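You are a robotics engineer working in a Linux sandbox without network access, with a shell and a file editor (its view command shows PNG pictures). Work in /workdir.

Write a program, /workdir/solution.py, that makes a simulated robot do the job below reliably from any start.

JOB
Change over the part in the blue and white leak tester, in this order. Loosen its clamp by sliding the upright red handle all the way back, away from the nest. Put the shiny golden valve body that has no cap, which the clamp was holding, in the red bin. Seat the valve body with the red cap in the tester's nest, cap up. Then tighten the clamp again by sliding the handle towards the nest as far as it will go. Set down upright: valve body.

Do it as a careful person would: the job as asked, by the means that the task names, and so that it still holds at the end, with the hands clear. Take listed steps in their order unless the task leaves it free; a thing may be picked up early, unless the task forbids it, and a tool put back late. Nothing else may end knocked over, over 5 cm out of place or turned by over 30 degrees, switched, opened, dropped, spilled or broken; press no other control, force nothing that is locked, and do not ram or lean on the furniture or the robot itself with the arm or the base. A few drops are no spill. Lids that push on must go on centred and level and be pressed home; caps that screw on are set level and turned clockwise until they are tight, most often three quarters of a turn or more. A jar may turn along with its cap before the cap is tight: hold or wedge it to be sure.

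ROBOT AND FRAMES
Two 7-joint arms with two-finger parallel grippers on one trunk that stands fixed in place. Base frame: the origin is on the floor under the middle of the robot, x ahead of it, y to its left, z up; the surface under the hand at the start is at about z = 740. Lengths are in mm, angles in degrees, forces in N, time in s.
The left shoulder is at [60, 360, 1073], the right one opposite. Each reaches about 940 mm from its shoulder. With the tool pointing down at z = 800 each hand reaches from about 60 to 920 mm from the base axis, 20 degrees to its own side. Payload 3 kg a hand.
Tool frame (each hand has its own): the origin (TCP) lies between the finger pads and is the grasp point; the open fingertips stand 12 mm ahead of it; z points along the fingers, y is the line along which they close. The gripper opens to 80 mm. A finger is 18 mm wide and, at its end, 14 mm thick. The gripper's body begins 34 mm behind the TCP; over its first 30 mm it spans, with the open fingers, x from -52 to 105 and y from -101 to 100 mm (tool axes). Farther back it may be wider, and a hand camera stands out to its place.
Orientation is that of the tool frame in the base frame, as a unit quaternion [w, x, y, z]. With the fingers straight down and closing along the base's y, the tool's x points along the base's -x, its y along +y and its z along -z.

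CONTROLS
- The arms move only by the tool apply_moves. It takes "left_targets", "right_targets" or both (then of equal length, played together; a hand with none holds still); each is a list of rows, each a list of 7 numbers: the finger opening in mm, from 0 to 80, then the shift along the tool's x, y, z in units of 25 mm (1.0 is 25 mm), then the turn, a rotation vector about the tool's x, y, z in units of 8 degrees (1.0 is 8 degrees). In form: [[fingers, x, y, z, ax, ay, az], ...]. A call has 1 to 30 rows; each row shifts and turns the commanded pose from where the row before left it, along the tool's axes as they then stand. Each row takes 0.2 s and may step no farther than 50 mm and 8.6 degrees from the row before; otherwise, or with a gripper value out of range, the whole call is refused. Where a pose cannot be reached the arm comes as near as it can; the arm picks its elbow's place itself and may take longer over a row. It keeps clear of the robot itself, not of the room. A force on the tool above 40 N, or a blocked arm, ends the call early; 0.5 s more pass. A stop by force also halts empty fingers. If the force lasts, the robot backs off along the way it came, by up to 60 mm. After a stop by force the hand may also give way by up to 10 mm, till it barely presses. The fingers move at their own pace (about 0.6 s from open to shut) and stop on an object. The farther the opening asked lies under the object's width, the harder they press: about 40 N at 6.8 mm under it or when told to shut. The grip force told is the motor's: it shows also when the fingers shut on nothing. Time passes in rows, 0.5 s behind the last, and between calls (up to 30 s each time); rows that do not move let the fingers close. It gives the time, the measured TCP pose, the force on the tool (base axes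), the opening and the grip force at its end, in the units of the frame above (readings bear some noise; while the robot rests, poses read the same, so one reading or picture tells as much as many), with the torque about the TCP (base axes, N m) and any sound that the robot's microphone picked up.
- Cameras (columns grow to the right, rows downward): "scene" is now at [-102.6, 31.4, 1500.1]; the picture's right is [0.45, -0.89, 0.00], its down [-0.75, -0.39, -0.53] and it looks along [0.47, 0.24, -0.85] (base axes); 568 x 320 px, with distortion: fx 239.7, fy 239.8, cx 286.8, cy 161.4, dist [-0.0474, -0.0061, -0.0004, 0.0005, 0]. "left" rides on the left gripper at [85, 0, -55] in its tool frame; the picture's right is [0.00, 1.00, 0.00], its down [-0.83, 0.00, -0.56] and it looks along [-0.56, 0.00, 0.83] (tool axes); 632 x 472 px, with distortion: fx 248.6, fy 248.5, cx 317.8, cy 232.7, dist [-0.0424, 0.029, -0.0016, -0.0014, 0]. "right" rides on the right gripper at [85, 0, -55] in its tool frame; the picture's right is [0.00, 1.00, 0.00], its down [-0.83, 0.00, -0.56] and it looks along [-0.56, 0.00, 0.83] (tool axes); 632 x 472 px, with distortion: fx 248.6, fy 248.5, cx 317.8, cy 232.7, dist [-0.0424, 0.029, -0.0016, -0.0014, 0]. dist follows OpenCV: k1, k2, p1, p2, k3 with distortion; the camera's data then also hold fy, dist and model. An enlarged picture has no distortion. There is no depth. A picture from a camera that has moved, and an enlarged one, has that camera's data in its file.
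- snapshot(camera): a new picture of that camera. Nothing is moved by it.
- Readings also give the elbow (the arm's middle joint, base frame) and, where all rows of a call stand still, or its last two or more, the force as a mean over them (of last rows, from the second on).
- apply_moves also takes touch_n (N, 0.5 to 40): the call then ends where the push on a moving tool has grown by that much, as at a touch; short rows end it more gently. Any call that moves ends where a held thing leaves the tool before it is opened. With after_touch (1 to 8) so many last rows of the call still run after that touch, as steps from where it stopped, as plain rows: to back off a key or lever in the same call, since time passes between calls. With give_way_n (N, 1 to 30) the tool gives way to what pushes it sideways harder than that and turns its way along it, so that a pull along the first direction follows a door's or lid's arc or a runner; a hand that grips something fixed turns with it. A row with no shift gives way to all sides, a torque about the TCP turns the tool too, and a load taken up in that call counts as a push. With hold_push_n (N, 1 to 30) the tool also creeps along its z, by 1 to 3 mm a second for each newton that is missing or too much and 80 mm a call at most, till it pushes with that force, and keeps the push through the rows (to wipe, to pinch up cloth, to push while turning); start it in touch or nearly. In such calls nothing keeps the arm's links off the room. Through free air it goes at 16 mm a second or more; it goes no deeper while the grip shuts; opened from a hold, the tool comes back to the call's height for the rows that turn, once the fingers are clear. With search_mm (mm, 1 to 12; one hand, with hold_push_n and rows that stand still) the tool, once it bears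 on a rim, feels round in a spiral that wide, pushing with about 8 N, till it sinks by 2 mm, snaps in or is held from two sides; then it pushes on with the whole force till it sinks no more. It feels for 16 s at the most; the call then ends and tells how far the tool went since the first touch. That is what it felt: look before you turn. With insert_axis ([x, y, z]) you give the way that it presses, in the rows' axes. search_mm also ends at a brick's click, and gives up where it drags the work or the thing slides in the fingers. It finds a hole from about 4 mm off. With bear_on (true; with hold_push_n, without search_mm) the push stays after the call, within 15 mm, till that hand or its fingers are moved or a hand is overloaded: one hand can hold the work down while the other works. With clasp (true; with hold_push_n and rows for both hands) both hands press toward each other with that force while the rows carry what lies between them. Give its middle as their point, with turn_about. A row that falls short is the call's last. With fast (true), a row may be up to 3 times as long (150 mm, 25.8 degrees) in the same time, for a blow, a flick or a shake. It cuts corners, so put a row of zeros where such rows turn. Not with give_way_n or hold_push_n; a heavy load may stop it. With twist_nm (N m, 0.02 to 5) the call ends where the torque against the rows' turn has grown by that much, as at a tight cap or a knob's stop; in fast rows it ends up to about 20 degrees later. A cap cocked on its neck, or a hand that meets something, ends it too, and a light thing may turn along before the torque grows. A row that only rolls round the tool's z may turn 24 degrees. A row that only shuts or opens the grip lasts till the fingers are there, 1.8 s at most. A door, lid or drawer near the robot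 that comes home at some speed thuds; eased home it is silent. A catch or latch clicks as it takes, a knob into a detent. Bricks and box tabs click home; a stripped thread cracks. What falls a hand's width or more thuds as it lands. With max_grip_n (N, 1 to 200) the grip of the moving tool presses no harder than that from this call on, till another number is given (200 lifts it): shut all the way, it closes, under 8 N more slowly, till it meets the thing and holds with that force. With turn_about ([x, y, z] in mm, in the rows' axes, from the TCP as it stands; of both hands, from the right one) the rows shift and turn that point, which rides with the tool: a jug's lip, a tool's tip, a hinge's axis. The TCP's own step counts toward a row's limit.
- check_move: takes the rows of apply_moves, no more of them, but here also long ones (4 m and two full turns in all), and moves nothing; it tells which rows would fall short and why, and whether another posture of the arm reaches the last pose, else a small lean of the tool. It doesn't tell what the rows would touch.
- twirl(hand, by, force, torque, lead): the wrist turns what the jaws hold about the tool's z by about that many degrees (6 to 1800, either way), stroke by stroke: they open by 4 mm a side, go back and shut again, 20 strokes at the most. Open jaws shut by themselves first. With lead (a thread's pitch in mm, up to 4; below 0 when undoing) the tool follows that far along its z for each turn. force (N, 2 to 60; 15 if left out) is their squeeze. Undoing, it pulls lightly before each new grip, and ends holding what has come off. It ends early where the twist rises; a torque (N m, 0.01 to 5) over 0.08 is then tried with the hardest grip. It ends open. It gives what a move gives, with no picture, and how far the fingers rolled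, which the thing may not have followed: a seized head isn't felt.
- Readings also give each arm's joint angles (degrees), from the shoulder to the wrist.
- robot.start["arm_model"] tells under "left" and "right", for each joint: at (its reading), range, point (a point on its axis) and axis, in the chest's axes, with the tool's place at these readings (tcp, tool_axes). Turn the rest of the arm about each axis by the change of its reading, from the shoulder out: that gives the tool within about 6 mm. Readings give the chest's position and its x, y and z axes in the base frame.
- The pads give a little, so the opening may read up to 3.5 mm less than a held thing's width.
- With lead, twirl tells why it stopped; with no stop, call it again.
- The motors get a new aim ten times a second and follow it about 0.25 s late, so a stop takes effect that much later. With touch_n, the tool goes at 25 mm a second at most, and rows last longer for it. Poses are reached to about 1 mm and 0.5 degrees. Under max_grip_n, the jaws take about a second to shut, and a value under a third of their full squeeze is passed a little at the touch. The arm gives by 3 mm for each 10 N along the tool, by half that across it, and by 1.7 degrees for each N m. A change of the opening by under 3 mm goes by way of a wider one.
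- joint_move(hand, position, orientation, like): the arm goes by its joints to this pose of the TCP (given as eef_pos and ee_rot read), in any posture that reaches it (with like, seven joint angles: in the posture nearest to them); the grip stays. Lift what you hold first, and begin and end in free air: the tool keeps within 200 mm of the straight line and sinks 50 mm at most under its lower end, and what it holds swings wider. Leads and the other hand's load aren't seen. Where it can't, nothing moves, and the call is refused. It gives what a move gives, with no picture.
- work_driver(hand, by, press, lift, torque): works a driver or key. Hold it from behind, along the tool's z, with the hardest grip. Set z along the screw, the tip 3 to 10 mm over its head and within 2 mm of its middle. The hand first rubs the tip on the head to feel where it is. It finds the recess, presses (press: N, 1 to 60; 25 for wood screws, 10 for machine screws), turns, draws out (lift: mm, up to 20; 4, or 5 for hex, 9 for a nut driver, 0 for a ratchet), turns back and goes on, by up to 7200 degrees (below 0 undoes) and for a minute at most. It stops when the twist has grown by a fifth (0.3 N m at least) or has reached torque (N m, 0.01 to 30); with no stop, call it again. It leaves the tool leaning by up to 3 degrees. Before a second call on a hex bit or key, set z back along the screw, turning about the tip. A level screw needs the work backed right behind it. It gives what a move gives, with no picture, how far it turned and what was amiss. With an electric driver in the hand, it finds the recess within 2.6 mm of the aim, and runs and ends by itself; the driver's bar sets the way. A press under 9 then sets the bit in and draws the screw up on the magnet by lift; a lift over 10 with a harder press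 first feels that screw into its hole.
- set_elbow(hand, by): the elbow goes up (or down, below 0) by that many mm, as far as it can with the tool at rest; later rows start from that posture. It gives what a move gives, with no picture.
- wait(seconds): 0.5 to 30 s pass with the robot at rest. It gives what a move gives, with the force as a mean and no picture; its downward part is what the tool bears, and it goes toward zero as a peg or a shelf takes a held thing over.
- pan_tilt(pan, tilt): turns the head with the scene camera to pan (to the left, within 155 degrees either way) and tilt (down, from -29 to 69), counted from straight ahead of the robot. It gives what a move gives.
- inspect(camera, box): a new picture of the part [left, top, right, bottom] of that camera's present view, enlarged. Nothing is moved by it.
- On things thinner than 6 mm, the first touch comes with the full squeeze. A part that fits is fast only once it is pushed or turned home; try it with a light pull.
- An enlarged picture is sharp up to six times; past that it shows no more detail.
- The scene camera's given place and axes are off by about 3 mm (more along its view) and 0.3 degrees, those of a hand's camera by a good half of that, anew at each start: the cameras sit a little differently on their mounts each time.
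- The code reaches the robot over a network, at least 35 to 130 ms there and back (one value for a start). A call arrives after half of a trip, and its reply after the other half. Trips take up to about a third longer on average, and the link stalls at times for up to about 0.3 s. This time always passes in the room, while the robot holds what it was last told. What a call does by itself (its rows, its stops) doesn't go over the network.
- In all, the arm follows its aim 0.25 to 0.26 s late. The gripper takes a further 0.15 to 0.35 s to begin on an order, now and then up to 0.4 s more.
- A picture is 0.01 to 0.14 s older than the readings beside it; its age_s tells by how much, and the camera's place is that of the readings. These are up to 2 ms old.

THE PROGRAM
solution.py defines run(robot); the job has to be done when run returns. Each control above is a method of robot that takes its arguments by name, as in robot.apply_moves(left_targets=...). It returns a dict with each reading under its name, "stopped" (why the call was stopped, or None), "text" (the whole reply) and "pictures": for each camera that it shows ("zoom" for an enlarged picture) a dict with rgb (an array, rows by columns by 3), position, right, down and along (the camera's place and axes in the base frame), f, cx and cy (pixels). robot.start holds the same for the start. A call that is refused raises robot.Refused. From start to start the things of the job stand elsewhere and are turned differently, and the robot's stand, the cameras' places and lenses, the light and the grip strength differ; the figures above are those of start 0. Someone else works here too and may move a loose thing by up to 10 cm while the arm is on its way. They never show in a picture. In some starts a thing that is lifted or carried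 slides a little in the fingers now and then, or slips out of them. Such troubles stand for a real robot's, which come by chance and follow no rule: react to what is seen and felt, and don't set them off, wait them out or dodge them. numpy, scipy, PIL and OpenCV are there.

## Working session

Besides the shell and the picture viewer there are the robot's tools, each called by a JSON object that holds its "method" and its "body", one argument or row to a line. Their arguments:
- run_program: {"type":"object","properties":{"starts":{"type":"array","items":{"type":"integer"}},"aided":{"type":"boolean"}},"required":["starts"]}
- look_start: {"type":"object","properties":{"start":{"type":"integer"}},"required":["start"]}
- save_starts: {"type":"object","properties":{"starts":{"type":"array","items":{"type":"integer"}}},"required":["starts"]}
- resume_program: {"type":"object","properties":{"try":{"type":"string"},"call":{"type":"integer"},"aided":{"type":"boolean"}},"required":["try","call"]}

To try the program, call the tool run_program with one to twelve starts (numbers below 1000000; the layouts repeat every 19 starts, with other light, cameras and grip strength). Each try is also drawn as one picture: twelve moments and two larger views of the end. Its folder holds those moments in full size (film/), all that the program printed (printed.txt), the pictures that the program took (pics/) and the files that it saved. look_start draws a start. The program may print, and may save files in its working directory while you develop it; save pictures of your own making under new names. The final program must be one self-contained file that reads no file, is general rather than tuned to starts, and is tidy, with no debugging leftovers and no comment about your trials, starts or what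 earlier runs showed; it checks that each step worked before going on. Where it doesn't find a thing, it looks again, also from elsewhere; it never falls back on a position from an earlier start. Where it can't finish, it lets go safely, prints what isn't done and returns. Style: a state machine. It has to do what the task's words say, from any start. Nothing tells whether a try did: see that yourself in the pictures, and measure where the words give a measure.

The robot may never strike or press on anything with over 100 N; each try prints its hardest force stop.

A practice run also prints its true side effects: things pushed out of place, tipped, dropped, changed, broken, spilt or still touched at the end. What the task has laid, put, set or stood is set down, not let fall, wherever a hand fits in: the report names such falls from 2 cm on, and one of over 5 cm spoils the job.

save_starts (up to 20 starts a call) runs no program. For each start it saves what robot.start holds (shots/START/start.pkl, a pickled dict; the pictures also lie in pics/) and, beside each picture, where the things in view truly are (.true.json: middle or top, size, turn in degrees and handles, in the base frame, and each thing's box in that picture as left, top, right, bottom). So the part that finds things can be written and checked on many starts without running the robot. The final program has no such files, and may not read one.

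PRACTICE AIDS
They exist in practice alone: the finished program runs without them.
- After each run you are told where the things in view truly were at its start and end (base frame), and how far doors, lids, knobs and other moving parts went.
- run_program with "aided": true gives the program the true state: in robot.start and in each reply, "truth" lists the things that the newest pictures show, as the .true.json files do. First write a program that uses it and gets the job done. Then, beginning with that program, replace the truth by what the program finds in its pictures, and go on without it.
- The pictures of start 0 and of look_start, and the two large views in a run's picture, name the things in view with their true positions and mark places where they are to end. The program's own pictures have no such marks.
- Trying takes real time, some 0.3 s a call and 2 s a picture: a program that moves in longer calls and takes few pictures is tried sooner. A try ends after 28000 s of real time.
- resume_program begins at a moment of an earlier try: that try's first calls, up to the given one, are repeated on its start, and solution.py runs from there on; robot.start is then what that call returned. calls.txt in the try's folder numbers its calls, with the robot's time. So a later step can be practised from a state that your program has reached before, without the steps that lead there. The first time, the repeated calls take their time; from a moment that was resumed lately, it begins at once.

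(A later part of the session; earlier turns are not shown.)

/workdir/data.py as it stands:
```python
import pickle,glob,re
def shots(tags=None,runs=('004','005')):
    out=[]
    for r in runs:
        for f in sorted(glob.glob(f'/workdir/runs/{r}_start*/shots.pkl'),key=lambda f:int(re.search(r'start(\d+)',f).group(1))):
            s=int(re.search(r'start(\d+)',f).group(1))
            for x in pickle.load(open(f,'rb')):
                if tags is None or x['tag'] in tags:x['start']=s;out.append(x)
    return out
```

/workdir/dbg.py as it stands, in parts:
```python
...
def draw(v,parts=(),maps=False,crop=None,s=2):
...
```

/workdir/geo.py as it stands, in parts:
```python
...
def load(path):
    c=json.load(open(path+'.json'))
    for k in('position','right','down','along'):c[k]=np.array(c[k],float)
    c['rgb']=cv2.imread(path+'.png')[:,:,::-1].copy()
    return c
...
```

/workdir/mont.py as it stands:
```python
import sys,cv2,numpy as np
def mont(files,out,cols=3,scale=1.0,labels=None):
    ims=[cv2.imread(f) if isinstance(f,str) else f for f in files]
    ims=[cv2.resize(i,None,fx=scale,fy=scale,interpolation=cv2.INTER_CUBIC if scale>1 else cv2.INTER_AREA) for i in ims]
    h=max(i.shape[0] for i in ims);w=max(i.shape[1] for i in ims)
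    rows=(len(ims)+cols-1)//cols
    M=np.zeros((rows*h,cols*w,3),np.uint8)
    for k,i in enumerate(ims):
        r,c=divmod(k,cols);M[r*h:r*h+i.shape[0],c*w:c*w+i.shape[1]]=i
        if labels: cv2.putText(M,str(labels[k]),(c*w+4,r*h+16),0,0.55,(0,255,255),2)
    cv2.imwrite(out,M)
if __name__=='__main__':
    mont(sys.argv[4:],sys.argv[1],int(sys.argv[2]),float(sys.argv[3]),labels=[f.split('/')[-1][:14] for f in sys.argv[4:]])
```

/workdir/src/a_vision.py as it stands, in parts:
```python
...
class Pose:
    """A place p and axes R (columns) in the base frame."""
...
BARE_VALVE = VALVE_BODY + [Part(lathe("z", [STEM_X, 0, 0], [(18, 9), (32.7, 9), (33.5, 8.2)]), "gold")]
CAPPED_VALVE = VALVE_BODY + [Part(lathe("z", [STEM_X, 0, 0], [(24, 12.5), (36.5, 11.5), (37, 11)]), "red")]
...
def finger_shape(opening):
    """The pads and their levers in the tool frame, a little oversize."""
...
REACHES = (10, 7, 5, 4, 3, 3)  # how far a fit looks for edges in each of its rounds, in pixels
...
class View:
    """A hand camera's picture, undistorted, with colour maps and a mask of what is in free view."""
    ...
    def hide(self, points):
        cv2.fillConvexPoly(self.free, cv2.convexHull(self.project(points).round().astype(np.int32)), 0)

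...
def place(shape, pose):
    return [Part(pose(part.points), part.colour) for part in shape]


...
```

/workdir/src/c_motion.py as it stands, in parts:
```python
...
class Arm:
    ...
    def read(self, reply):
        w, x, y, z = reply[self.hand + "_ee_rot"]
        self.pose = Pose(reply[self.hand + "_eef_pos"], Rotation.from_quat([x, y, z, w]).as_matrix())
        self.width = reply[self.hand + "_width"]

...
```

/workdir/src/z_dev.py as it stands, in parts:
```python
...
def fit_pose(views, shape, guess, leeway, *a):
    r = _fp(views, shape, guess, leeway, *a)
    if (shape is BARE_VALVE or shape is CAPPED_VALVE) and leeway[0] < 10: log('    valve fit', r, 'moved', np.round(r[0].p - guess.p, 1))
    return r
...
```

{"method": "run_program", "body": {
  "starts": [26,27,28,29,30,31,32,37],
  "aided": true
}}

```text
start 26: the program ran to its end; ended at 129 s after 88 calls; force stops 0; side effects: none; picture: runs/017_start26/film.png
truly, at the start (base frame, mm): tester clamp middle [740.0, -5.0, 811.0], slid to 27.0 (shut 0.0, open 35.0); cracked valve body middle [740.0, 85.0, 795.0], turned -90.0 degrees; scrap bin middle [358.0, -101.0, 770.0], turned 146.0 degrees; capped valve body middle [400.0, 30.0, 767.0], turned -90.0 degrees; leak tester nest top [740.0, 85.0, 768.0], turned -90.0 degrees; press lever middle [812.0, -290.0, 1095.0], turned to -0.0 degrees (shut 0.0, open 100.0); press ram middle [800.0, -240.0, 966.0], slid to 0.0 (shut 0.0, open 42.0); air valve lever middle [850.0, 74.0, 924.0], turned to 0.0 degrees (shut 0.0, open 90.0); finished parts tray middle [555.0, 150.0, 750.0], turned -90.0 degrees; marking punch middle [800.0, -240.0, 867.0], slid to -0.0 (shut 0.0, open 5.0); rework bin middle [530.0, -300.0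, 770.0], turned -88.0 degrees; brass valve blank middle [595.0, 350.0, 771.0], turned -88.0 degrees; red dust cap middle [400.0, 24.0, 791.0], turned -90.0 degrees; sponge middle [530.0, -480.0, 756.0]; brass valve blank middle [525.0, 420.0, 771.0], turned -96.0 degrees; bench scale tare button middle [739.0, 375.0, 759.0], slid to -0.0 (shut 0.0, open 2.0)
truly, at the end (base frame, mm): tester clamp middle [740.0, 0.0, 811.0], slid to 32.5 (shut 0.0, open 35.0); cracked valve body middle [359.0, -102.0, 771.0], turned -88.0 degrees; scrap bin middle [358.0, -101.0, 770.0], turned 146.0 degrees; capped valve body middle [740.0, 88.0, 795.0], turned -90.0 degrees; leak tester nest top [740.0, 85.0, 768.0], turned -90.0 degrees; red dust cap middle [740.0, 82.0, 819.0], turned -90.0 degrees; air valve lever middle [850.0, 74.0, 924.0], turned to 0.0 degrees (shut 0.0, open 90.0); test button middle [850.0, -20.0, 897.0], slid to -0.0 (shut 0.0, open 4.0); finished parts tray middle [555.0, 150.0, 750.0], turned -90.0 degrees; press ram middle [800.0, -240.0, 966.0], slid to 0.0 (shut 0.0, open 42.0); marking punch middle [800.0, -240.0, 867.0], slid to -0.0 (shut 0.0, open 5.0); small spray bottle trigger middle [295.0, -720.0, 920.0], turned to -0.0 degrees (shut 0.0, open 20.0); thread plug gauge middle [890.0, 250.0, 753.0], turned -82.0 degrees; brass valve blank middle [595.0, 350.0, 771.0], turned -88.0 degrees; small spray bottle middle [300.0, -690.0, 852.0], turned 80.0 degrees; bench scale tare button middle [739.0, 375.0, 759.0], slid to -0.0 (shut 0.0, open 2.0)
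truly, parts that move: tester clamp slides from 0 (shut) to 35 (open) mm: 27 at the start, -0 to 32.5 on the way, 32.5 at the end; press lever turns from 0 (shut) to 100 (open) degrees: -0 at the start, -0 to -0 on the way, -0 at the end; press ram slides from 0 (shut) to 42 (open) mm: 0 at the start, 0 to 0 on the way, 0 at the end; air valve lever turns from 0 (shut) to 90 (open) degrees: 0 at the start, 0 to 0 on the way, 0 at the end; marking punch slides from 0 (shut) to 5 (open) mm: -0 at the start, -0 to -0 on the way, -0 at the end; bench scale tare button slides from 0 (shut) to 2 (open) mm: -0 at the start, -0 to -0 on the way, -0 at the end; test button slides from 0 (shut) to 4 (open) mm: -0 at the start, -0 to -0 on the way, -0 at the end; small spray bottle trigger turns from 0 (shut) to 20 (open) degrees: -0 at the start, -0 to -0 on the way, -0 at the end
The changeover is done.

start 27: the program ran to its end; ended at 125 s after 87 calls; force stops 0; side effects: none; picture: runs/017_start27/film.png
truly, at the start (base frame, mm): tester clamp middle [790.0, 45.0, 811.0], slid to 27.0 (shut 0.0, open 35.0); cracked valve body middle [790.0, 135.0, 795.0], turned -90.0 degrees; scrap bin middle [652.0, -77.0, 770.0], turned 151.0 degrees; capped valve body middle [450.0, 80.0, 767.0], turned -90.0 degrees; leak tester nest top [790.0, 135.0, 768.0], turned -90.0 degrees; rework bin middle [580.0, -250.0, 770.0], turned -88.0 degrees; finished parts tray middle [605.0, 200.0, 750.0], turned -90.0 degrees; press lever middle [862.0, -240.0, 1095.0], turned to -0.0 degrees (shut 0.0, open 100.0); press ram middle [850.0, -190.0, 966.0], slid to 0.0 (shut 0.0, open 42.0); brass valve blank middle [645.0, 400.0, 771.0], turned -88.0 degrees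; red dust cap middle [450.0, 74.0, 791.0], turned -90.0 degrees; sponge middle [580.0, -430.0, 756.0]; brass valve blank middle [575.0, 470.0, 771.0], turned -96.0 degrees; marking punch middle [850.0, -190.0, 867.0], slid to -0.0 (shut 0.0, open 5.0); air valve lever middle [900.0, 124.0, 924.0], turned to 0.0 degrees (shut 0.0, open 90.0); blank tray middle [610.0, 470.0, 750.0], turned -90.0 degrees
truly, at the end (base frame, mm): tester clamp middle [790.0, 50.0, 811.0], slid to 32.5 (shut 0.0, open 35.0); cracked valve body middle [652.0, -77.0, 771.0], turned -89.0 degrees; scrap bin middle [652.0, -77.0, 770.0], turned 151.0 degrees; capped valve body middle [789.0, 138.0, 795.0], turned -90.0 degrees; leak tester nest top [790.0, 135.0, 768.0], turned -90.0 degrees; red dust cap middle [789.0, 132.0, 819.0], turned -90.0 degrees; air valve lever middle [900.0, 124.0, 924.0], turned to 0.0 degrees (shut 0.0, open 90.0); test button middle [900.0, 30.0, 897.0], slid to -0.0 (shut 0.0, open 4.0); finished parts tray middle [605.0, 200.0, 750.0], turned -90.0 degrees; small spray bottle trigger middle [345.0, -670.0, 920.0], turned to -0.0 degrees (shut 0.0, open 20.0); press ram middle [850.0, -190.0, 966.0], slid to 0.0 (shut 0.0, open 42.0); marking punch middle [850.0, -190.0, 867.0], slid to -0.0 (shut 0.0, open 5.0); small spray bottle middle [350.0, -640.0, 852.0], turned 80.0 degrees; thread plug gauge middle [940.0, 300.0, 753.0], turned -82.0 degrees; brass valve blank middle [645.0, 400.0, 771.0], turned -88.0 degrees; press lever middle [862.0, -240.0, 1095.0], turned to -0.0 degrees (shut 0.0, open 100.0)
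truly, parts that move: tester clamp slides from 0 (shut) to 35 (open) mm: 27 at the start, -0 to 32.5 on the way, 32.5 at the end; press lever turns from 0 (shut) to 100 (open) degrees: -0 at the start, -0 to -0 on the way, -0 at the end; press ram slides from 0 (shut) to 42 (open) mm: 0 at the start, 0 to 0 on the way, 0 at the end; marking punch slides from 0 (shut) to 5 (open) mm: -0 at the start, -0 to -0 on the way, -0 at the end; air valve lever turns from 0 (shut) to 90 (open) degrees: 0 at the start, 0 to 0 on the way, 0 at the end; small spray bottle trigger turns from 0 (shut) to 20 (open) degrees: -0 at the start, -0 to -0 on the way, -0 at the end; test button slides from 0 (shut) to 4 (open) mm: -0 at the start, -0 to -0 on the way, -0 at the end; bench scale tare button slides from 0 (shut) to 2 (open) mm: -0 at the start, -0 to -0 on the way, -0 at the end
The changeover is done.

start 28: the program ran to its end; ended at 121 s after 85 calls; force stops 0; side effects: none; picture: runs/017_start28/film.png
truly, at the start (base frame, mm): tester clamp middle [740.0, 95.0, 811.0], slid to 27.0 (shut 0.0, open 35.0); cracked valve body middle [740.0, 185.0, 795.0], turned -90.0 degrees; scrap bin middle [364.0, -79.0, 770.0], turned -115.0 degrees; capped valve body middle [400.0, 130.0, 767.0], turned -90.0 degrees; leak tester nest top [740.0, 185.0, 768.0], turned -90.0 degrees; press lever middle [812.0, -190.0, 1095.0], turned to -0.0 degrees (shut 0.0, open 100.0); press ram middle [800.0, -140.0, 966.0], slid to 0.0 (shut 0.0, open 42.0); red dust cap middle [400.0, 124.0, 791.0], turned -90.0 degrees; finished parts tray middle [555.0, 250.0, 750.0], turned -90.0 degrees; rework bin middle [530.0, -200.0, 770.0], turned -88.0 degrees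; marking punch middle [800.0, -140.0, 867.0], slid to -0.0 (shut 0.0, open 5.0); brass valve blank middle [595.0, 450.0, 771.0], turned -88.0 degrees; sponge middle [530.0, -380.0, 756.0]; brass valve blank middle [525.0, 520.0, 771.0], turned -96.0 degrees; air valve lever middle [850.0, 174.0, 924.0], turned to 0.0 degrees (shut 0.0, open 90.0); blank tray middle [560.0, 520.0, 750.0], turned -90.0 degrees
truly, at the end (base frame, mm): tester clamp middle [740.0, 100.0, 811.0], slid to 32.5 (shut 0.0, open 35.0); cracked valve body middle [362.0, -82.0, 771.0], turned -90.0 degrees; scrap bin middle [364.0, -79.0, 770.0], turned -115.0 degrees; capped valve body middle [740.0, 188.0, 795.0], turned -90.0 degrees; leak tester nest top [740.0, 185.0, 768.0], turned -90.0 degrees; red dust cap middle [740.0, 182.0, 819.0], turned -90.0 degrees; air valve lever middle [850.0, 174.0, 924.0], turned to 0.0 degrees (shut 0.0, open 90.0); test button middle [850.0, 80.0, 897.0], slid to -0.0 (shut 0.0, open 4.0); finished parts tray middle [555.0, 250.0, 750.0], turned -90.0 degrees; small spray bottle trigger middle [295.0, -620.0, 920.0], turned to -0.0 degrees (shut 0.0, open 20.0); press ram middle [800.0, -140.0, 966.0], slid to 0.0 (shut 0.0, open 42.0); marking punch middle [800.0, -140.0, 867.0], slid to -0.0 (shut 0.0, open 5.0); small spray bottle middle [300.0, -590.0, 852.0], turned 80.0 degrees; thread plug gauge middle [890.0, 350.0, 753.0], turned -82.0 degrees; brass valve blank middle [595.0, 450.0, 771.0], turned -88.0 degrees; bench scale tare button middle [739.0, 475.0, 759.0], slid to -0.0 (shut 0.0, open 2.0)
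truly, parts that move: tester clamp slides from 0 (shut) to 35 (open) mm: 27 at the start, -0 to 32.5 on the way, 32.5 at the end; press lever turns from 0 (shut) to 100 (open) degrees: -0 at the start, -0 to -0 on the way, -0 at the end; press ram slides from 0 (shut) to 42 (open) mm: 0 at the start, 0 to 0 on the way, 0 at the end; marking punch slides from 0 (shut) to 5 (open) mm: -0 at the start, -0 to -0 on the way, -0 at the end; air valve lever turns from 0 (shut) to 90 (open) degrees: 0 at the start, 0 to 0 on the way, 0 at the end; small spray bottle trigger turns from 0 (shut) to 20 (open) degrees: -0 at the start, -0 to -0 on the way, -0 at the end; test button slides from 0 (shut) to 4 (open) mm: -0 at the start, -0 to -0 on the way, -0 at the end; bench scale tare button slides from 0 (shut) to 2 (open) mm: -0 at the start, -0 to -0 on the way, -0 at the end
The changeover is done.

start 29: the program ran to its end; ended at 115 s after 82 calls; force stops 0; side effects: none; picture: runs/017_start29/film.png
truly, at the start (base frame, mm): tester clamp middle [740.0, 95.0, 811.0], slid to 27.0 (shut 0.0, open 35.0); cracked valve body middle [740.0, 185.0, 795.0], turned -90.0 degrees; scrap bin middle [500.0, -23.0, 770.0], turned 97.0 degrees; capped valve body middle [400.0, 130.0, 767.0], turned -90.0 degrees; leak tester nest top [740.0, 185.0, 768.0], turned -90.0 degrees; press lever middle [812.0, -190.0, 1095.0], turned to -0.0 degrees (shut 0.0, open 100.0); press ram middle [800.0, -140.0, 966.0], slid to 0.0 (shut 0.0, open 42.0); rework bin middle [530.0, -200.0, 770.0], turned -88.0 degrees; red dust cap middle [400.0, 124.0, 791.0], turned -90.0 degrees; marking punch middle [800.0, -140.0, 867.0], slid to -0.0 (shut 0.0, open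 5.0); finished parts tray middle [555.0, 250.0, 750.0], turned -90.0 degrees; air valve lever middle [850.0, 174.0, 924.0], turned to 0.0 degrees (shut 0.0, open 90.0); brass valve blank middle [595.0, 450.0, 771.0], turned -88.0 degrees; sponge middle [530.0, -380.0, 756.0]; test button middle [850.0, 80.0, 897.0], slid to -0.0 (shut 0.0, open 4.0); brass valve blank middle [525.0, 520.0, 771.0], turned -96.0 degrees
truly, at the end (base frame, mm): tester clamp middle [740.0, 100.0, 811.0], slid to 32.5 (shut 0.0, open 35.0); cracked valve body middle [498.0, -24.0, 771.0], turned -90.0 degrees; scrap bin middle [500.0, -23.0, 770.0], turned 97.0 degrees; capped valve body middle [740.0, 188.0, 795.0], turned -90.0 degrees; leak tester nest top [740.0, 185.0, 768.0], turned -90.0 degrees; red dust cap middle [740.0, 182.0, 819.0], turned -90.0 degrees; air valve lever middle [850.0, 174.0, 924.0], turned to 0.0 degrees (shut 0.0, open 90.0); test button middle [850.0, 80.0, 897.0], slid to -0.0 (shut 0.0, open 4.0); finished parts tray middle [555.0, 250.0, 750.0], turned -90.0 degrees; small spray bottle trigger middle [295.0, -620.0, 920.0], turned to -0.0 degrees (shut 0.0, open 20.0); press ram middle [800.0, -140.0, 966.0], slid to 0.0 (shut 0.0, open 42.0); marking punch middle [800.0, -140.0, 867.0], slid to -0.0 (shut 0.0, open 5.0); small spray bottle middle [300.0, -590.0, 852.0], turned 80.0 degrees; thread plug gauge middle [890.0, 350.0, 753.0], turned -82.0 degrees; brass valve blank middle [595.0, 450.0, 771.0], turned -88.0 degrees; bench scale tare button middle [739.0, 475.0, 759.0], slid to -0.0 (shut 0.0, open 2.0)
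truly, parts that move: tester clamp slides from 0 (shut) to 35 (open) mm: 27 at the start, -0 to 32.5 on the way, 32.5 at the end; press lever turns from 0 (shut) to 100 (open) degrees: -0 at the start, -0 to -0 on the way, -0 at the end; press ram slides from 0 (shut) to 42 (open) mm: 0 at the start, 0 to 0 on the way, 0 at the end; marking punch slides from 0 (shut) to 5 (open) mm: -0 at the start, -0 to -0 on the way, -0 at the end; air valve lever turns from 0 (shut) to 90 (open) degrees: 0 at the start, 0 to 0 on the way, 0 at the end; test button slides from 0 (shut) to 4 (open) mm: -0 at the start, -0 to -0 on the way, -0 at the end; small spray bottle trigger turns from 0 (shut) to 20 (open) degrees: -0 at the start, -0 to -0 on the way, -0 at the end; bench scale tare button slides from 0 (shut) to 2 (open) mm: -0 at the start, -0 to -0 on the way, -0 at the end
The changeover is done.

start 30: the program ran to its end; ended at 135 s after 90 calls; force stops 0; side effects: none; picture: runs/017_start30/film.png
truly, at the start (base frame, mm): tester clamp middle [740.0, -5.0, 811.0], slid to 27.0 (shut 0.0, open 35.0); cracked valve body middle [740.0, 85.0, 795.0], turned -90.0 degrees; scrap bin middle [637.0, -143.0, 770.0], turned -90.0 degrees; capped valve body middle [400.0, 30.0, 767.0], turned -90.0 degrees; leak tester nest top [740.0, 85.0, 768.0], turned -90.0 degrees; press lever middle [812.0, -290.0, 1095.0], turned to -0.0 degrees (shut 0.0, open 100.0); press ram middle [800.0, -240.0, 966.0], slid to 0.0 (shut 0.0, open 42.0); air valve lever middle [850.0, 74.0, 924.0], turned to 0.0 degrees (shut 0.0, open 90.0); marking punch middle [800.0, -240.0, 867.0], slid to -0.0 (shut 0.0, open 5.0); rework bin middle [530.0, -300.0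, 770.0], turned -88.0 degrees; finished parts tray middle [555.0, 150.0, 750.0], turned -90.0 degrees; deburring brush middle [870.0, -480.0, 883.0], turned to 0.0 degrees (shut 0.0, open 360.0); sponge middle [530.0, -480.0, 756.0]; brush switch middle [747.0, -480.0, 780.0], turned to -30.0 degrees (shut -30.0, open 30.0); test button middle [850.0, -20.0, 897.0], slid to -0.0 (shut 0.0, open 4.0); brass valve blank middle [595.0, 350.0, 771.0], turned -88.0 degrees
truly, at the end (base frame, mm): tester clamp middle [740.0, 0.0, 811.0], slid to 32.5 (shut 0.0, open 35.0); cracked valve body middle [634.0, -143.0, 771.0], turned -88.0 degrees; scrap bin middle [637.0, -143.0, 770.0], turned -90.0 degrees; capped valve body middle [739.0, 88.0, 795.0], turned -90.0 degrees; leak tester nest top [740.0, 85.0, 768.0], turned -90.0 degrees; red dust cap middle [739.0, 82.0, 819.0], turned -90.0 degrees; air valve lever middle [850.0, 74.0, 924.0], turned to 0.0 degrees (shut 0.0, open 90.0); test button middle [850.0, -20.0, 897.0], slid to -0.0 (shut 0.0, open 4.0); finished parts tray middle [555.0, 150.0, 750.0], turned -90.0 degrees; press ram middle [800.0, -240.0, 966.0], slid to 0.0 (shut 0.0, open 42.0); marking punch middle [800.0, -240.0, 867.0], slid to -0.0 (shut 0.0, open 5.0); small spray bottle trigger middle [295.0, -720.0, 920.0], turned to -0.0 degrees (shut 0.0, open 20.0); thread plug gauge middle [890.0, 250.0, 753.0], turned -82.0 degrees; brass valve blank middle [595.0, 350.0, 771.0], turned -88.0 degrees; small spray bottle middle [300.0, -690.0, 852.0], turned 80.0 degrees; bench scale tare button middle [739.0, 375.0, 759.0], slid to -0.0 (shut 0.0, open 2.0)
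truly, parts that move: tester clamp slides from 0 (shut) to 35 (open) mm: 27 at the start, -0 to 32.5 on the way, 32.5 at the end; press lever turns from 0 (shut) to 100 (open) degrees: -0 at the start, -0 to -0 on the way, -0 at the end; press ram slides from 0 (shut) to 42 (open) mm: 0 at the start, 0 to 0 on the way, 0 at the end; air valve lever turns from 0 (shut) to 90 (open) degrees: 0 at the start, 0 to 0 on the way, 0 at the end; marking punch slides from 0 (shut) to 5 (open) mm: -0 at the start, -0 to -0 on the way, -0 at the end; deburring brush turns from 0 (shut) to 360 (open) degrees: 0 at the start, 0 to 0 on the way, 0 at the end; brush switch turns from -30 (shut) to 30 (open) degrees: -30 at the start, -30 to -30 on the way, -30 at the end; test button slides from 0 (shut) to 4 (open) mm: -0 at the start, -0 to -0 on the way, -0 at the end
The changeover is done.

start 31: the program ran to its end; ended at 230 s after 161 calls; force stops 0; side effects: none; picture: runs/017_start31/film.png
truly, at the start (base frame, mm): tester clamp middle [740.0, -5.0, 811.0], slid to 27.0 (shut 0.0, open 35.0); cracked valve body middle [740.0, 85.0, 795.0], turned -90.0 degrees; scrap bin middle [316.0, -217.0, 770.0], turned 101.0 degrees; capped valve body middle [400.0, 30.0, 767.0], turned -90.0 degrees; leak tester nest top [740.0, 85.0, 768.0], turned -90.0 degrees; press lever middle [812.0, -290.0, 1095.0], turned to -0.0 degrees (shut 0.0, open 100.0); press ram middle [800.0, -240.0, 966.0], slid to 0.0 (shut 0.0, open 42.0); brass valve blank middle [595.0, 350.0, 771.0], turned -88.0 degrees; finished parts tray middle [555.0, 150.0, 750.0], turned -90.0 degrees; brass valve blank middle [525.0, 420.0, 771.0], turned -96.0 degrees; air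 valve lever middle [850.0, 74.0, 924.0], turned to 0.0 degrees (shut 0.0, open 90.0); blank tray middle [560.0, 420.0, 750.0], turned -90.0 degrees; rework bin middle [530.0, -300.0, 770.0], turned -88.0 degrees; bench scale tare button middle [739.0, 375.0, 759.0], slid to -0.0 (shut 0.0, open 2.0); marking punch middle [800.0, -240.0, 867.0], slid to -0.0 (shut 0.0, open 5.0); brass valve blank middle [595.0, 490.0, 771.0], turned 93.0 degrees
truly, at the end (base frame, mm): tester clamp middle [740.0, 0.0, 811.0], slid to 32.5 (shut 0.0, open 35.0); cracked valve body middle [318.0, -217.0, 771.0], turned -88.0 degrees; scrap bin middle [316.0, -218.0, 770.0], turned 101.0 degrees; capped valve body middle [740.0, 88.0, 795.0], turned -90.0 degrees; leak tester nest top [740.0, 85.0, 768.0], turned -90.0 degrees; red dust cap middle [740.0, 82.0, 819.0], turned -90.0 degrees; air valve lever middle [850.0, 74.0, 924.0], turned to 0.0 degrees (shut 0.0, open 90.0); test button middle [850.0, -20.0, 897.0], slid to -0.0 (shut 0.0, open 4.0); finished parts tray middle [555.0, 150.0, 750.0], turned -90.0 degrees; press ram middle [800.0, -240.0, 966.0], slid to 0.0 (shut 0.0, open 42.0); marking punch middle [800.0, -240.0, 867.0], slid to -0.0 (shut 0.0, open 5.0); small spray bottle trigger middle [295.0, -720.0, 920.0], turned to -0.0 degrees (shut 0.0, open 20.0); thread plug gauge middle [890.0, 250.0, 753.0], turned -82.0 degrees; brass valve blank middle [595.0, 350.0, 771.0], turned -88.0 degrees; small spray bottle middle [300.0, -690.0, 852.0], turned 80.0 degrees; bench scale tare button middle [739.0, 375.0, 759.0], slid to -0.0 (shut 0.0, open 2.0)
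truly, parts that move: tester clamp slides from 0 (shut) to 35 (open) mm: 27 at the start, 0 to 32.5 on the way, 32.5 at the end; press lever turns from 0 (shut) to 100 (open) degrees: -0 at the start, -0 to -0 on the way, -0 at the end; press ram slides from 0 (shut) to 42 (open) mm: 0 at the start, 0 to 0 on the way, 0 at the end; air valve lever turns from 0 (shut) to 90 (open) degrees: 0 at the start, 0 to 0 on the way, 0 at the end; bench scale tare button slides from 0 (shut) to 2 (open) mm: -0 at the start, -0 to -0 on the way, -0 at the end; marking punch slides from 0 (shut) to 5 (open) mm: -0 at the start, -0 to -0 on the way, -0 at the end; small spray bottle trigger turns from 0 (shut) to 20 (open) degrees: -0 at the start, -0 to -0 on the way, -0 at the end; test button slides from 0 (shut) to 4 (open) mm: -0 at the start, -0 to -0 on the way, -0 at the end
SET_DOWN: the valve body does not come to rest in its place
The changeover is done.

start 32: the program ran to its end; ended at 137 s after 91 calls; force stops 0; side effects: none; picture: runs/017_start32/film.png
truly, at the start (base frame, mm): tester clamp middle [740.0, -5.0, 811.0], slid to 27.0 (shut 0.0, open 35.0); cracked valve body middle [740.0, 85.0, 795.0], turned -90.0 degrees; scrap bin middle [300.0, -119.0, 770.0], turned -160.0 degrees; capped valve body middle [400.0, 30.0, 767.0], turned -90.0 degrees; leak tester nest top [740.0, 85.0, 768.0], turned -90.0 degrees; press lever middle [812.0, -290.0, 1095.0], turned to -0.0 degrees (shut 0.0, open 100.0); press ram middle [800.0, -240.0, 966.0], slid to 0.0 (shut 0.0, open 42.0); marking punch middle [800.0, -240.0, 867.0], slid to -0.0 (shut 0.0, open 5.0); rework bin middle [530.0, -300.0, 770.0], turned -88.0 degrees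; finished parts tray middle [555.0, 150.0, 750.0], turned -90.0 degrees; brass valve blank middle [595.0, 350.0, 771.0], turned -88.0 degrees; test button middle [850.0, -20.0, 897.0], slid to -0.0 (shut 0.0, open 4.0); red dust cap middle [400.0, 24.0, 791.0], turned -90.0 degrees; brass valve blank middle [525.0, 420.0, 771.0], turned -96.0 degrees; air valve lever middle [850.0, 74.0, 924.0], turned to 0.0 degrees (shut 0.0, open 90.0); blank tray middle [560.0, 420.0, 750.0], turned -90.0 degrees
truly, at the end (base frame, mm): tester clamp middle [740.0, 0.0, 811.0], slid to 32.5 (shut 0.0, open 35.0); cracked valve body middle [300.0, -121.0, 771.0], turned -89.0 degrees; scrap bin middle [300.0, -119.0, 770.0], turned -160.0 degrees; capped valve body middle [738.0, 88.0, 795.0], turned -90.0 degrees; leak tester nest top [740.0, 85.0, 768.0], turned -90.0 degrees; red dust cap middle [738.0, 82.0, 819.0], turned -90.0 degrees; air valve lever middle [850.0, 74.0, 924.0], turned to 0.0 degrees (shut 0.0, open 90.0); test button middle [850.0, -20.0, 897.0], slid to -0.0 (shut 0.0, open 4.0); finished parts tray middle [555.0, 150.0, 750.0], turned -90.0 degrees; press ram middle [800.0, -240.0, 966.0], slid to 0.0 (shut 0.0, open 42.0); marking punch middle [800.0, -240.0, 867.0], slid to -0.0 (shut 0.0, open 5.0); small spray bottle trigger middle [295.0, -720.0, 920.0], turned to -0.0 degrees (shut 0.0, open 20.0); thread plug gauge middle [890.0, 250.0, 753.0], turned -82.0 degrees; brass valve blank middle [595.0, 350.0, 771.0], turned -88.0 degrees; small spray bottle middle [300.0, -690.0, 852.0], turned 80.0 degrees; bench scale tare button middle [739.0, 375.0, 759.0], slid to -0.0 (shut 0.0, open 2.0)
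truly, parts that move: tester clamp slides from 0 (shut) to 35 (open) mm: 27 at the start, -0 to 32.5 on the way, 32.5 at the end; press lever turns from 0 (shut) to 100 (open) degrees: -0 at the start, -0 to -0 on the way, -0 at the end; press ram slides from 0 (shut) to 42 (open) mm: 0 at the start, 0 to 0 on the way, 0 at the end; marking punch slides from 0 (shut) to 5 (open) mm: -0 at the start, -0 to -0 on the way, -0 at the end; test button slides from 0 (shut) to 4 (open) mm: -0 at the start, -0 to -0 on the way, -0 at the end; air valve lever turns from 0 (shut) to 90 (open) degrees: 0 at the start, 0 to 0 on the way, 0 at the end; bench scale tare button slides from 0 (shut) to 2 (open) mm: -0 at the start, -0 to -0 on the way, -0 at the end; brush switch turns from -30 (shut) to 30 (open) degrees: -30 at the start, -30 to -30 on the way, -30 at the end
The changeover is done.

start 37: the program ran to its end; ended at 147 s after 92 calls; force stops 0; side effects: none; picture: runs/017_start37/film.png
truly, at the start (base frame, mm): tester clamp middle [740.0, -5.0, 811.0], slid to 27.0 (shut 0.0, open 35.0); cracked valve body middle [740.0, 85.0, 795.0], turned -90.0 degrees; scrap bin middle [678.0, -151.0, 770.0], turned -90.0 degrees; capped valve body middle [400.0, 30.0, 767.0], turned -90.0 degrees; leak tester nest top [740.0, 85.0, 768.0], turned -90.0 degrees; press ram middle [800.0, -240.0, 966.0], slid to 0.0 (shut 0.0, open 42.0); press lever middle [812.0, -290.0, 1095.0], turned to -0.0 degrees (shut 0.0, open 100.0); rework bin middle [530.0, -300.0, 770.0], turned -88.0 degrees; marking punch middle [800.0, -240.0, 867.0], slid to -0.0 (shut 0.0, open 5.0); finished parts tray middle [555.0, 150.0, 750.0], turned -90.0 degrees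; brass valve blank middle [595.0, 350.0, 771.0], turned -88.0 degrees; red dust cap middle [400.0, 24.0, 791.0], turned -90.0 degrees; brass valve blank middle [525.0, 420.0, 771.0], turned -96.0 degrees; blank tray middle [560.0, 420.0, 750.0], turned -90.0 degrees; sponge middle [530.0, -480.0, 756.0]; test button middle [850.0, -20.0, 897.0], slid to -0.0 (shut 0.0, open 4.0)
truly, at the end (base frame, mm): tester clamp middle [740.0, 0.0, 811.0], slid to 32.5 (shut 0.0, open 35.0); cracked valve body middle [678.0, -150.0, 771.0], turned -89.0 degrees; scrap bin middle [678.0, -152.0, 770.0], turned -90.0 degrees; capped valve body middle [741.0, 88.0, 795.0], turned -90.0 degrees; leak tester nest top [740.0, 85.0, 768.0], turned -90.0 degrees; red dust cap middle [741.0, 82.0, 819.0], turned -90.0 degrees; air valve lever middle [850.0, 74.0, 924.0], turned to 0.0 degrees (shut 0.0, open 90.0); test button middle [850.0, -20.0, 897.0], slid to -0.0 (shut 0.0, open 4.0); finished parts tray middle [555.0, 150.0, 750.0], turned -90.0 degrees; press ram middle [800.0, -240.0, 966.0], slid to 0.0 (shut 0.0, open 42.0); marking punch middle [800.0, -240.0, 867.0], slid to -0.0 (shut 0.0, open 5.0); small spray bottle trigger middle [295.0, -720.0, 920.0], turned to -0.0 degrees (shut 0.0, open 20.0); thread plug gauge middle [890.0, 250.0, 753.0], turned -82.0 degrees; brass valve blank middle [595.0, 350.0, 771.0], turned -88.0 degrees; small spray bottle middle [300.0, -690.0, 852.0], turned 80.0 degrees; bench scale tare button middle [739.0, 375.0, 759.0], slid to -0.0 (shut 0.0, open 2.0)
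truly, parts that move: tester clamp slides from 0 (shut) to 35 (open) mm: 27 at the start, -0 to 32.5 on the way, 32.5 at the end; press ram slides from 0 (shut) to 42 (open) mm: 0 at the start, 0 to 0 on the way, 0 at the end; press lever turns from 0 (shut) to 100 (open) degrees: -0 at the start, -0 to -0 on the way, -0 at the end; marking punch slides from 0 (shut) to 5 (open) mm: -0 at the start, -0 to -0 on the way, -0 at the end; test button slides from 0 (shut) to 4 (open) mm: -0 at the start, -0 to -0 on the way, -0 at the end; small spray bottle trigger turns from 0 (shut) to 20 (open) degrees: -0 at the start, -0 to -0 on the way, -0 at the end; air valve lever turns from 0 (shut) to 90 (open) degrees: 0 at the start, 0 to 0 on the way, 0 at the end; bench scale tare button slides from 0 (shut) to 2 (open) mm: -0 at the start, -0 to -0 on the way, -0 at the end
The changeover is done.
```

```bash
cd /workdir; grep -c "LOAD SLID" runs/017*/log.txt | tr '\n' ' '; echo; grep -h "LOAD SLID" runs/017*/log.txt | cut -c1-200 | head; grep -h "chose" runs/017_start3[0-7]/log.txt | cut -c1-140;  grep -v "look \|cpu\|bin None\|valve fit" runs/017_start31/log.txt | awk '/SET_DOWN/{f=1} f' | cut -c1-190 | head -12
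```

```text
runs/017_start26/log.txt:0 runs/017_start27/log.txt:0 runs/017_start28/log.txt:0 runs/017_start29/log.txt:1 runs/017_start30/log.txt:0 runs/017_start31/log.txt:5 runs/017_start32/log.txt:1 runs/017_start37/log.txt:0 
  44.4     LOAD SLID exp ([501.6 -22.4 842.9] yaw -89.4 tilt 0.2) seen ([500.9 -22.4 839.5] yaw -93.1 tilt 0.8) roll -0.2 true [[501.00, -22.00, 845.00], -93.00, 1]
  62.5     LOAD SLID exp ([ 319.5 -216.9  767.7] yaw -90.3 tilt 0.3) seen ([ 320.  -216.5  766.7] yaw -83.6 tilt 3.6) roll -1.3 true [[318.00, -217.00, 771.00], -85.00, 0]
  75.0     LOAD SLID exp ([ 319.  -215.9  765.3] yaw -90.4 tilt 0.2) seen ([ 319.8 -214.9  767.1] yaw -84.0 tilt 3.9) roll -2.2 true [[318.00, -216.00, 771.00], -89.00, 0]
  86.5     LOAD SLID exp ([ 318.4 -217.5  765.4] yaw -90.2 tilt 0.3) seen ([ 319.4 -216.6  768. ] yaw -83.0 tilt 3.3) roll -1.3 true [[317.00, -218.00, 771.00], -88.00, 0]
  97.9     LOAD SLID exp ([ 320.  -216.4  765.2] yaw -90.2 tilt 0.0) seen ([ 320.3 -216.3  765.7] yaw -88.5 tilt 5.1) roll -4.7 true [[319.00, -216.00, 771.00], -88.00, 0]
 148.9     LOAD SLID exp ([ 318.6 -218.3  765.2] yaw -90.0 tilt 0.2) seen ([ 319.  -217.9  766.4] yaw -85.8 tilt 3.5) roll -2.4 true [[317.00, -218.00, 771.00], -88.00, 0]
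  46.6     LOAD SLID exp ([741.2  85.8 787.7] yaw -89.9 tilt 0.0) seen ([739.9  87.  789.4] yaw -91.9 tilt 1.0) roll -0.9 true [[740.00, 87.00, 795.00], -90.00, 1]
  35.3     chose True left 30.70 pick yaw -1 lean 0 target ([ 635.1 -142.8  764.8] yaw -90.0 tilt 0.0) put yaw -0 lean 0
  83.2     chose True left 37.30 pick yaw -0 lean 0 target ([739.6  84.6 788.4] yaw -90.0 tilt 0.0) put yaw -0 lean 0
  36.7     chose True left 30.70 pick yaw -5 lean 15 target ([ 318.5 -216.4  764.8] yaw -90.2 tilt 0.0) put yaw -0 lean 15
 121.8     chose True left 30.70 pick yaw -1 lean 15 target ([ 318.3 -217.8  764.8] yaw -90.2 tilt 0.0) put yaw -0 lean 15
 178.8     chose True left 37.30 pick yaw 0 lean 0 target ([741.   83.8 789.4] yaw -90.2 tilt 0.0) put yaw -0 lean 0
  36.4     chose True left 30.70 pick yaw -0 lean 0 target ([ 300.5 -119.2  764.8] yaw -90.1 tilt 0.0) put yaw -0 lean 0
  85.2     chose True left 37.30 pick yaw 0 lean 0 target ([739.9  84.7 789.2] yaw -90.1 tilt 0.0) put yaw -0 lean 0
  36.6     chose True left 30.70 pick yaw -1 lean 15 target ([ 678.9 -150.5  764.8] yaw -90.0 tilt 0.0) put yaw -0 lean 15
  94.4     chose True left 37.30 pick yaw 0 lean 0 target ([740.5  84.2 789.6] yaw -90.0 tilt 0.0) put yaw -0 lean 0
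  53.8 SET_DOWN valve ([740.7  84.5 789.4] yaw -91.3 tilt 0.0)
  55.1     l 2 to [ 315.6 -222.4  877.8] yaw 1 lean 15 err [ 0.1  0.4 -0.1] w 17.50 F [0.50, -0.20, -1.90]  
  58.3     l 13 to [ 315.6 -222.4  817.6] yaw 1 lean 15 err [ 0.3  2.7 -0.6] w 17.40 F [-0.70, 0.30, -2.40]  
  59.4     l 2 to [ 315.6 -222.4  817.6] yaw 1 lean 15 err [ 0.4 -0.4 -0.4] w 17.40 F [-0.10, 0.00, -2.90]  
  61.5     l 10 to [ 315.6 -222.4  789.6] yaw 1 lean 15 err [ 1.2 -0.6 12.6] w 17.40 F [-0.20, -0.60, -3.10] TOUCH 
  62.5     l 5 to [ 315.6 -222.4  789.6] yaw 1 lean 15 err [ 1.  -0.4 12.6] w 17.40 F [-0.10, -0.20, -2.40] TOUCH 
  62.5     LOAD SLID exp ([ 319.5 -216.9  767.7] yaw -90.3 tilt 0.3) seen ([ 320.  -216.5  766.7] yaw -83.6 tilt 3.6) roll -1.3 true [[318.00, -217.00, 771.00], -85.00, 0]
  62.5 CARRY valve ([740.7  84.5 789.4] yaw -91.3 tilt 0.0)
  64.8     l 7 to [ 316.6 -222.8  877.8] yaw 0 lean 15 err [-2.   0.7  1. ] w 17.40 F [-0.70, -0.70, -2.90]  
  64.8     LOAD same exp ([ 317.5 -215.8  843.9] yaw -90.4 tilt 0.3) seen ([ 317.2 -215.9  841.5] yaw -87.7 tilt 1.3) roll -0.9 true [[316.00, -216.00, 848.00], -85.00, 0]
  66.0     l 2 to [ 315.6 -222.4  877.8] yaw 1 lean 15 err [-0.7  0.5  1.1] w 17.40 F [0.60, 0.30, -1.60]  
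  66.0     LOAD same exp ([ 317.6 -216.   841.8] yaw -87.3 tilt 0.2) seen ([ 317.6 -216.1  841.9] yaw -87.7 tilt 1.5) roll -1.1 true [[317.00, -216.00, 848.00], -85.00, 0]
```

```bash
cd /workdir; for s in 26 27 28 29 30 31 32 37; do echo -n "$s: "; grep -B1 "LOAD" runs/017_start$s/log.txt >/dev/null; awk '/SET_DOWN valve/{f=1} f&&/TOUCH/{l=$0} f&&/LOAD/{match(l,/err \[[^]]*\]/);printf "%s ",substr(l,RSTART+4,RLENGTH-4);f=0}' runs/017_start$s/log.txt; echo; done
sed -n '/FIND valve/,/chose/p' runs/017_start31/log.txt | grep "fit_valve\|bin (" | head -4 | cut -c1-120
cat > t22.py <<'E'
import glob,pickle,sys
exec(open('dbg.py').read())
ims=[]
for s,ks in ((31,(1,2,3,6)),(29,(1,2))):
  L=pickle.load(open('runs/017_start%d/loads.pkl'%s,'rb'))
  for k in ks:
    x=L[k];tool=Pose(*x['tool']);v=View(x['pic'],tool);v.origin=x['origin']
    for p in finger_shape(x['width']):v.hide(tool(p))
    shape=BARE_VALVE if x['bare'] else CAPPED_VALVE
    e=tool*Pose(*x['held'])
    b,m2=fit_pose([v],shape,e,[3,3,6,4,4,8],(20,14)+REACHES)
    ims.append(draw(v,place(shape,b),crop=(238,150,398,300),s=3))
cv2.imwrite('v/a.png',np.vstack([np.hstack(ims[:3]),np.hstack(ims[3:])]))
E
python t22.py
```

```text
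26: [ 0.2  0.4 10.2] [-0.2  0.3 10.1] 
27: [-0.4 -0.  10.2] [ 0.2  0.4 10.4] 
28: [ 0.4 -0.5 10.2] [ 0.8 -0.5  9.7] 
29: [-0.2 -0.8 10.9] [ 1.2 -0.7  9.2] 
30: [-0.1 -0.1  9.9] [-0.2 -0.1 11.2] 
31: [ 1.  -0.4 12.6] [ 0.   0.9 10.3] [-0.4 -1.4 10.5] [ 1.7  0.1 10.5] [ 1.  -0.5  9.7] [ 0.1 -0.5 10.3] [ 0.1  0.8 10.6] [-0.6 -0.8  9.6] 
32: [ 0.5 -1.7 10.2] [-1.1 -0.3  9.7] 
37: [ 0.3  0.1 10.6] [1.3 0.  9.2] 
  36.7     fit_valve 2 bare [([740.7  83.1 788.8] yaw -95.1 tilt 4.2), 0.89]
  36.7     fit_valve 2 capped [([741.3  85.6 787.6] yaw -85.8 tilt 120.1), 0.81]
 121.8     fit_valve 2 bare [([742.2  83.3 787.6] yaw -91.0 tilt 0.6), 0.90]
 121.8     fit_valve 2 capped [([741.5  83.1 789.1] yaw -91.3 tilt 119.8), 0.80]
```

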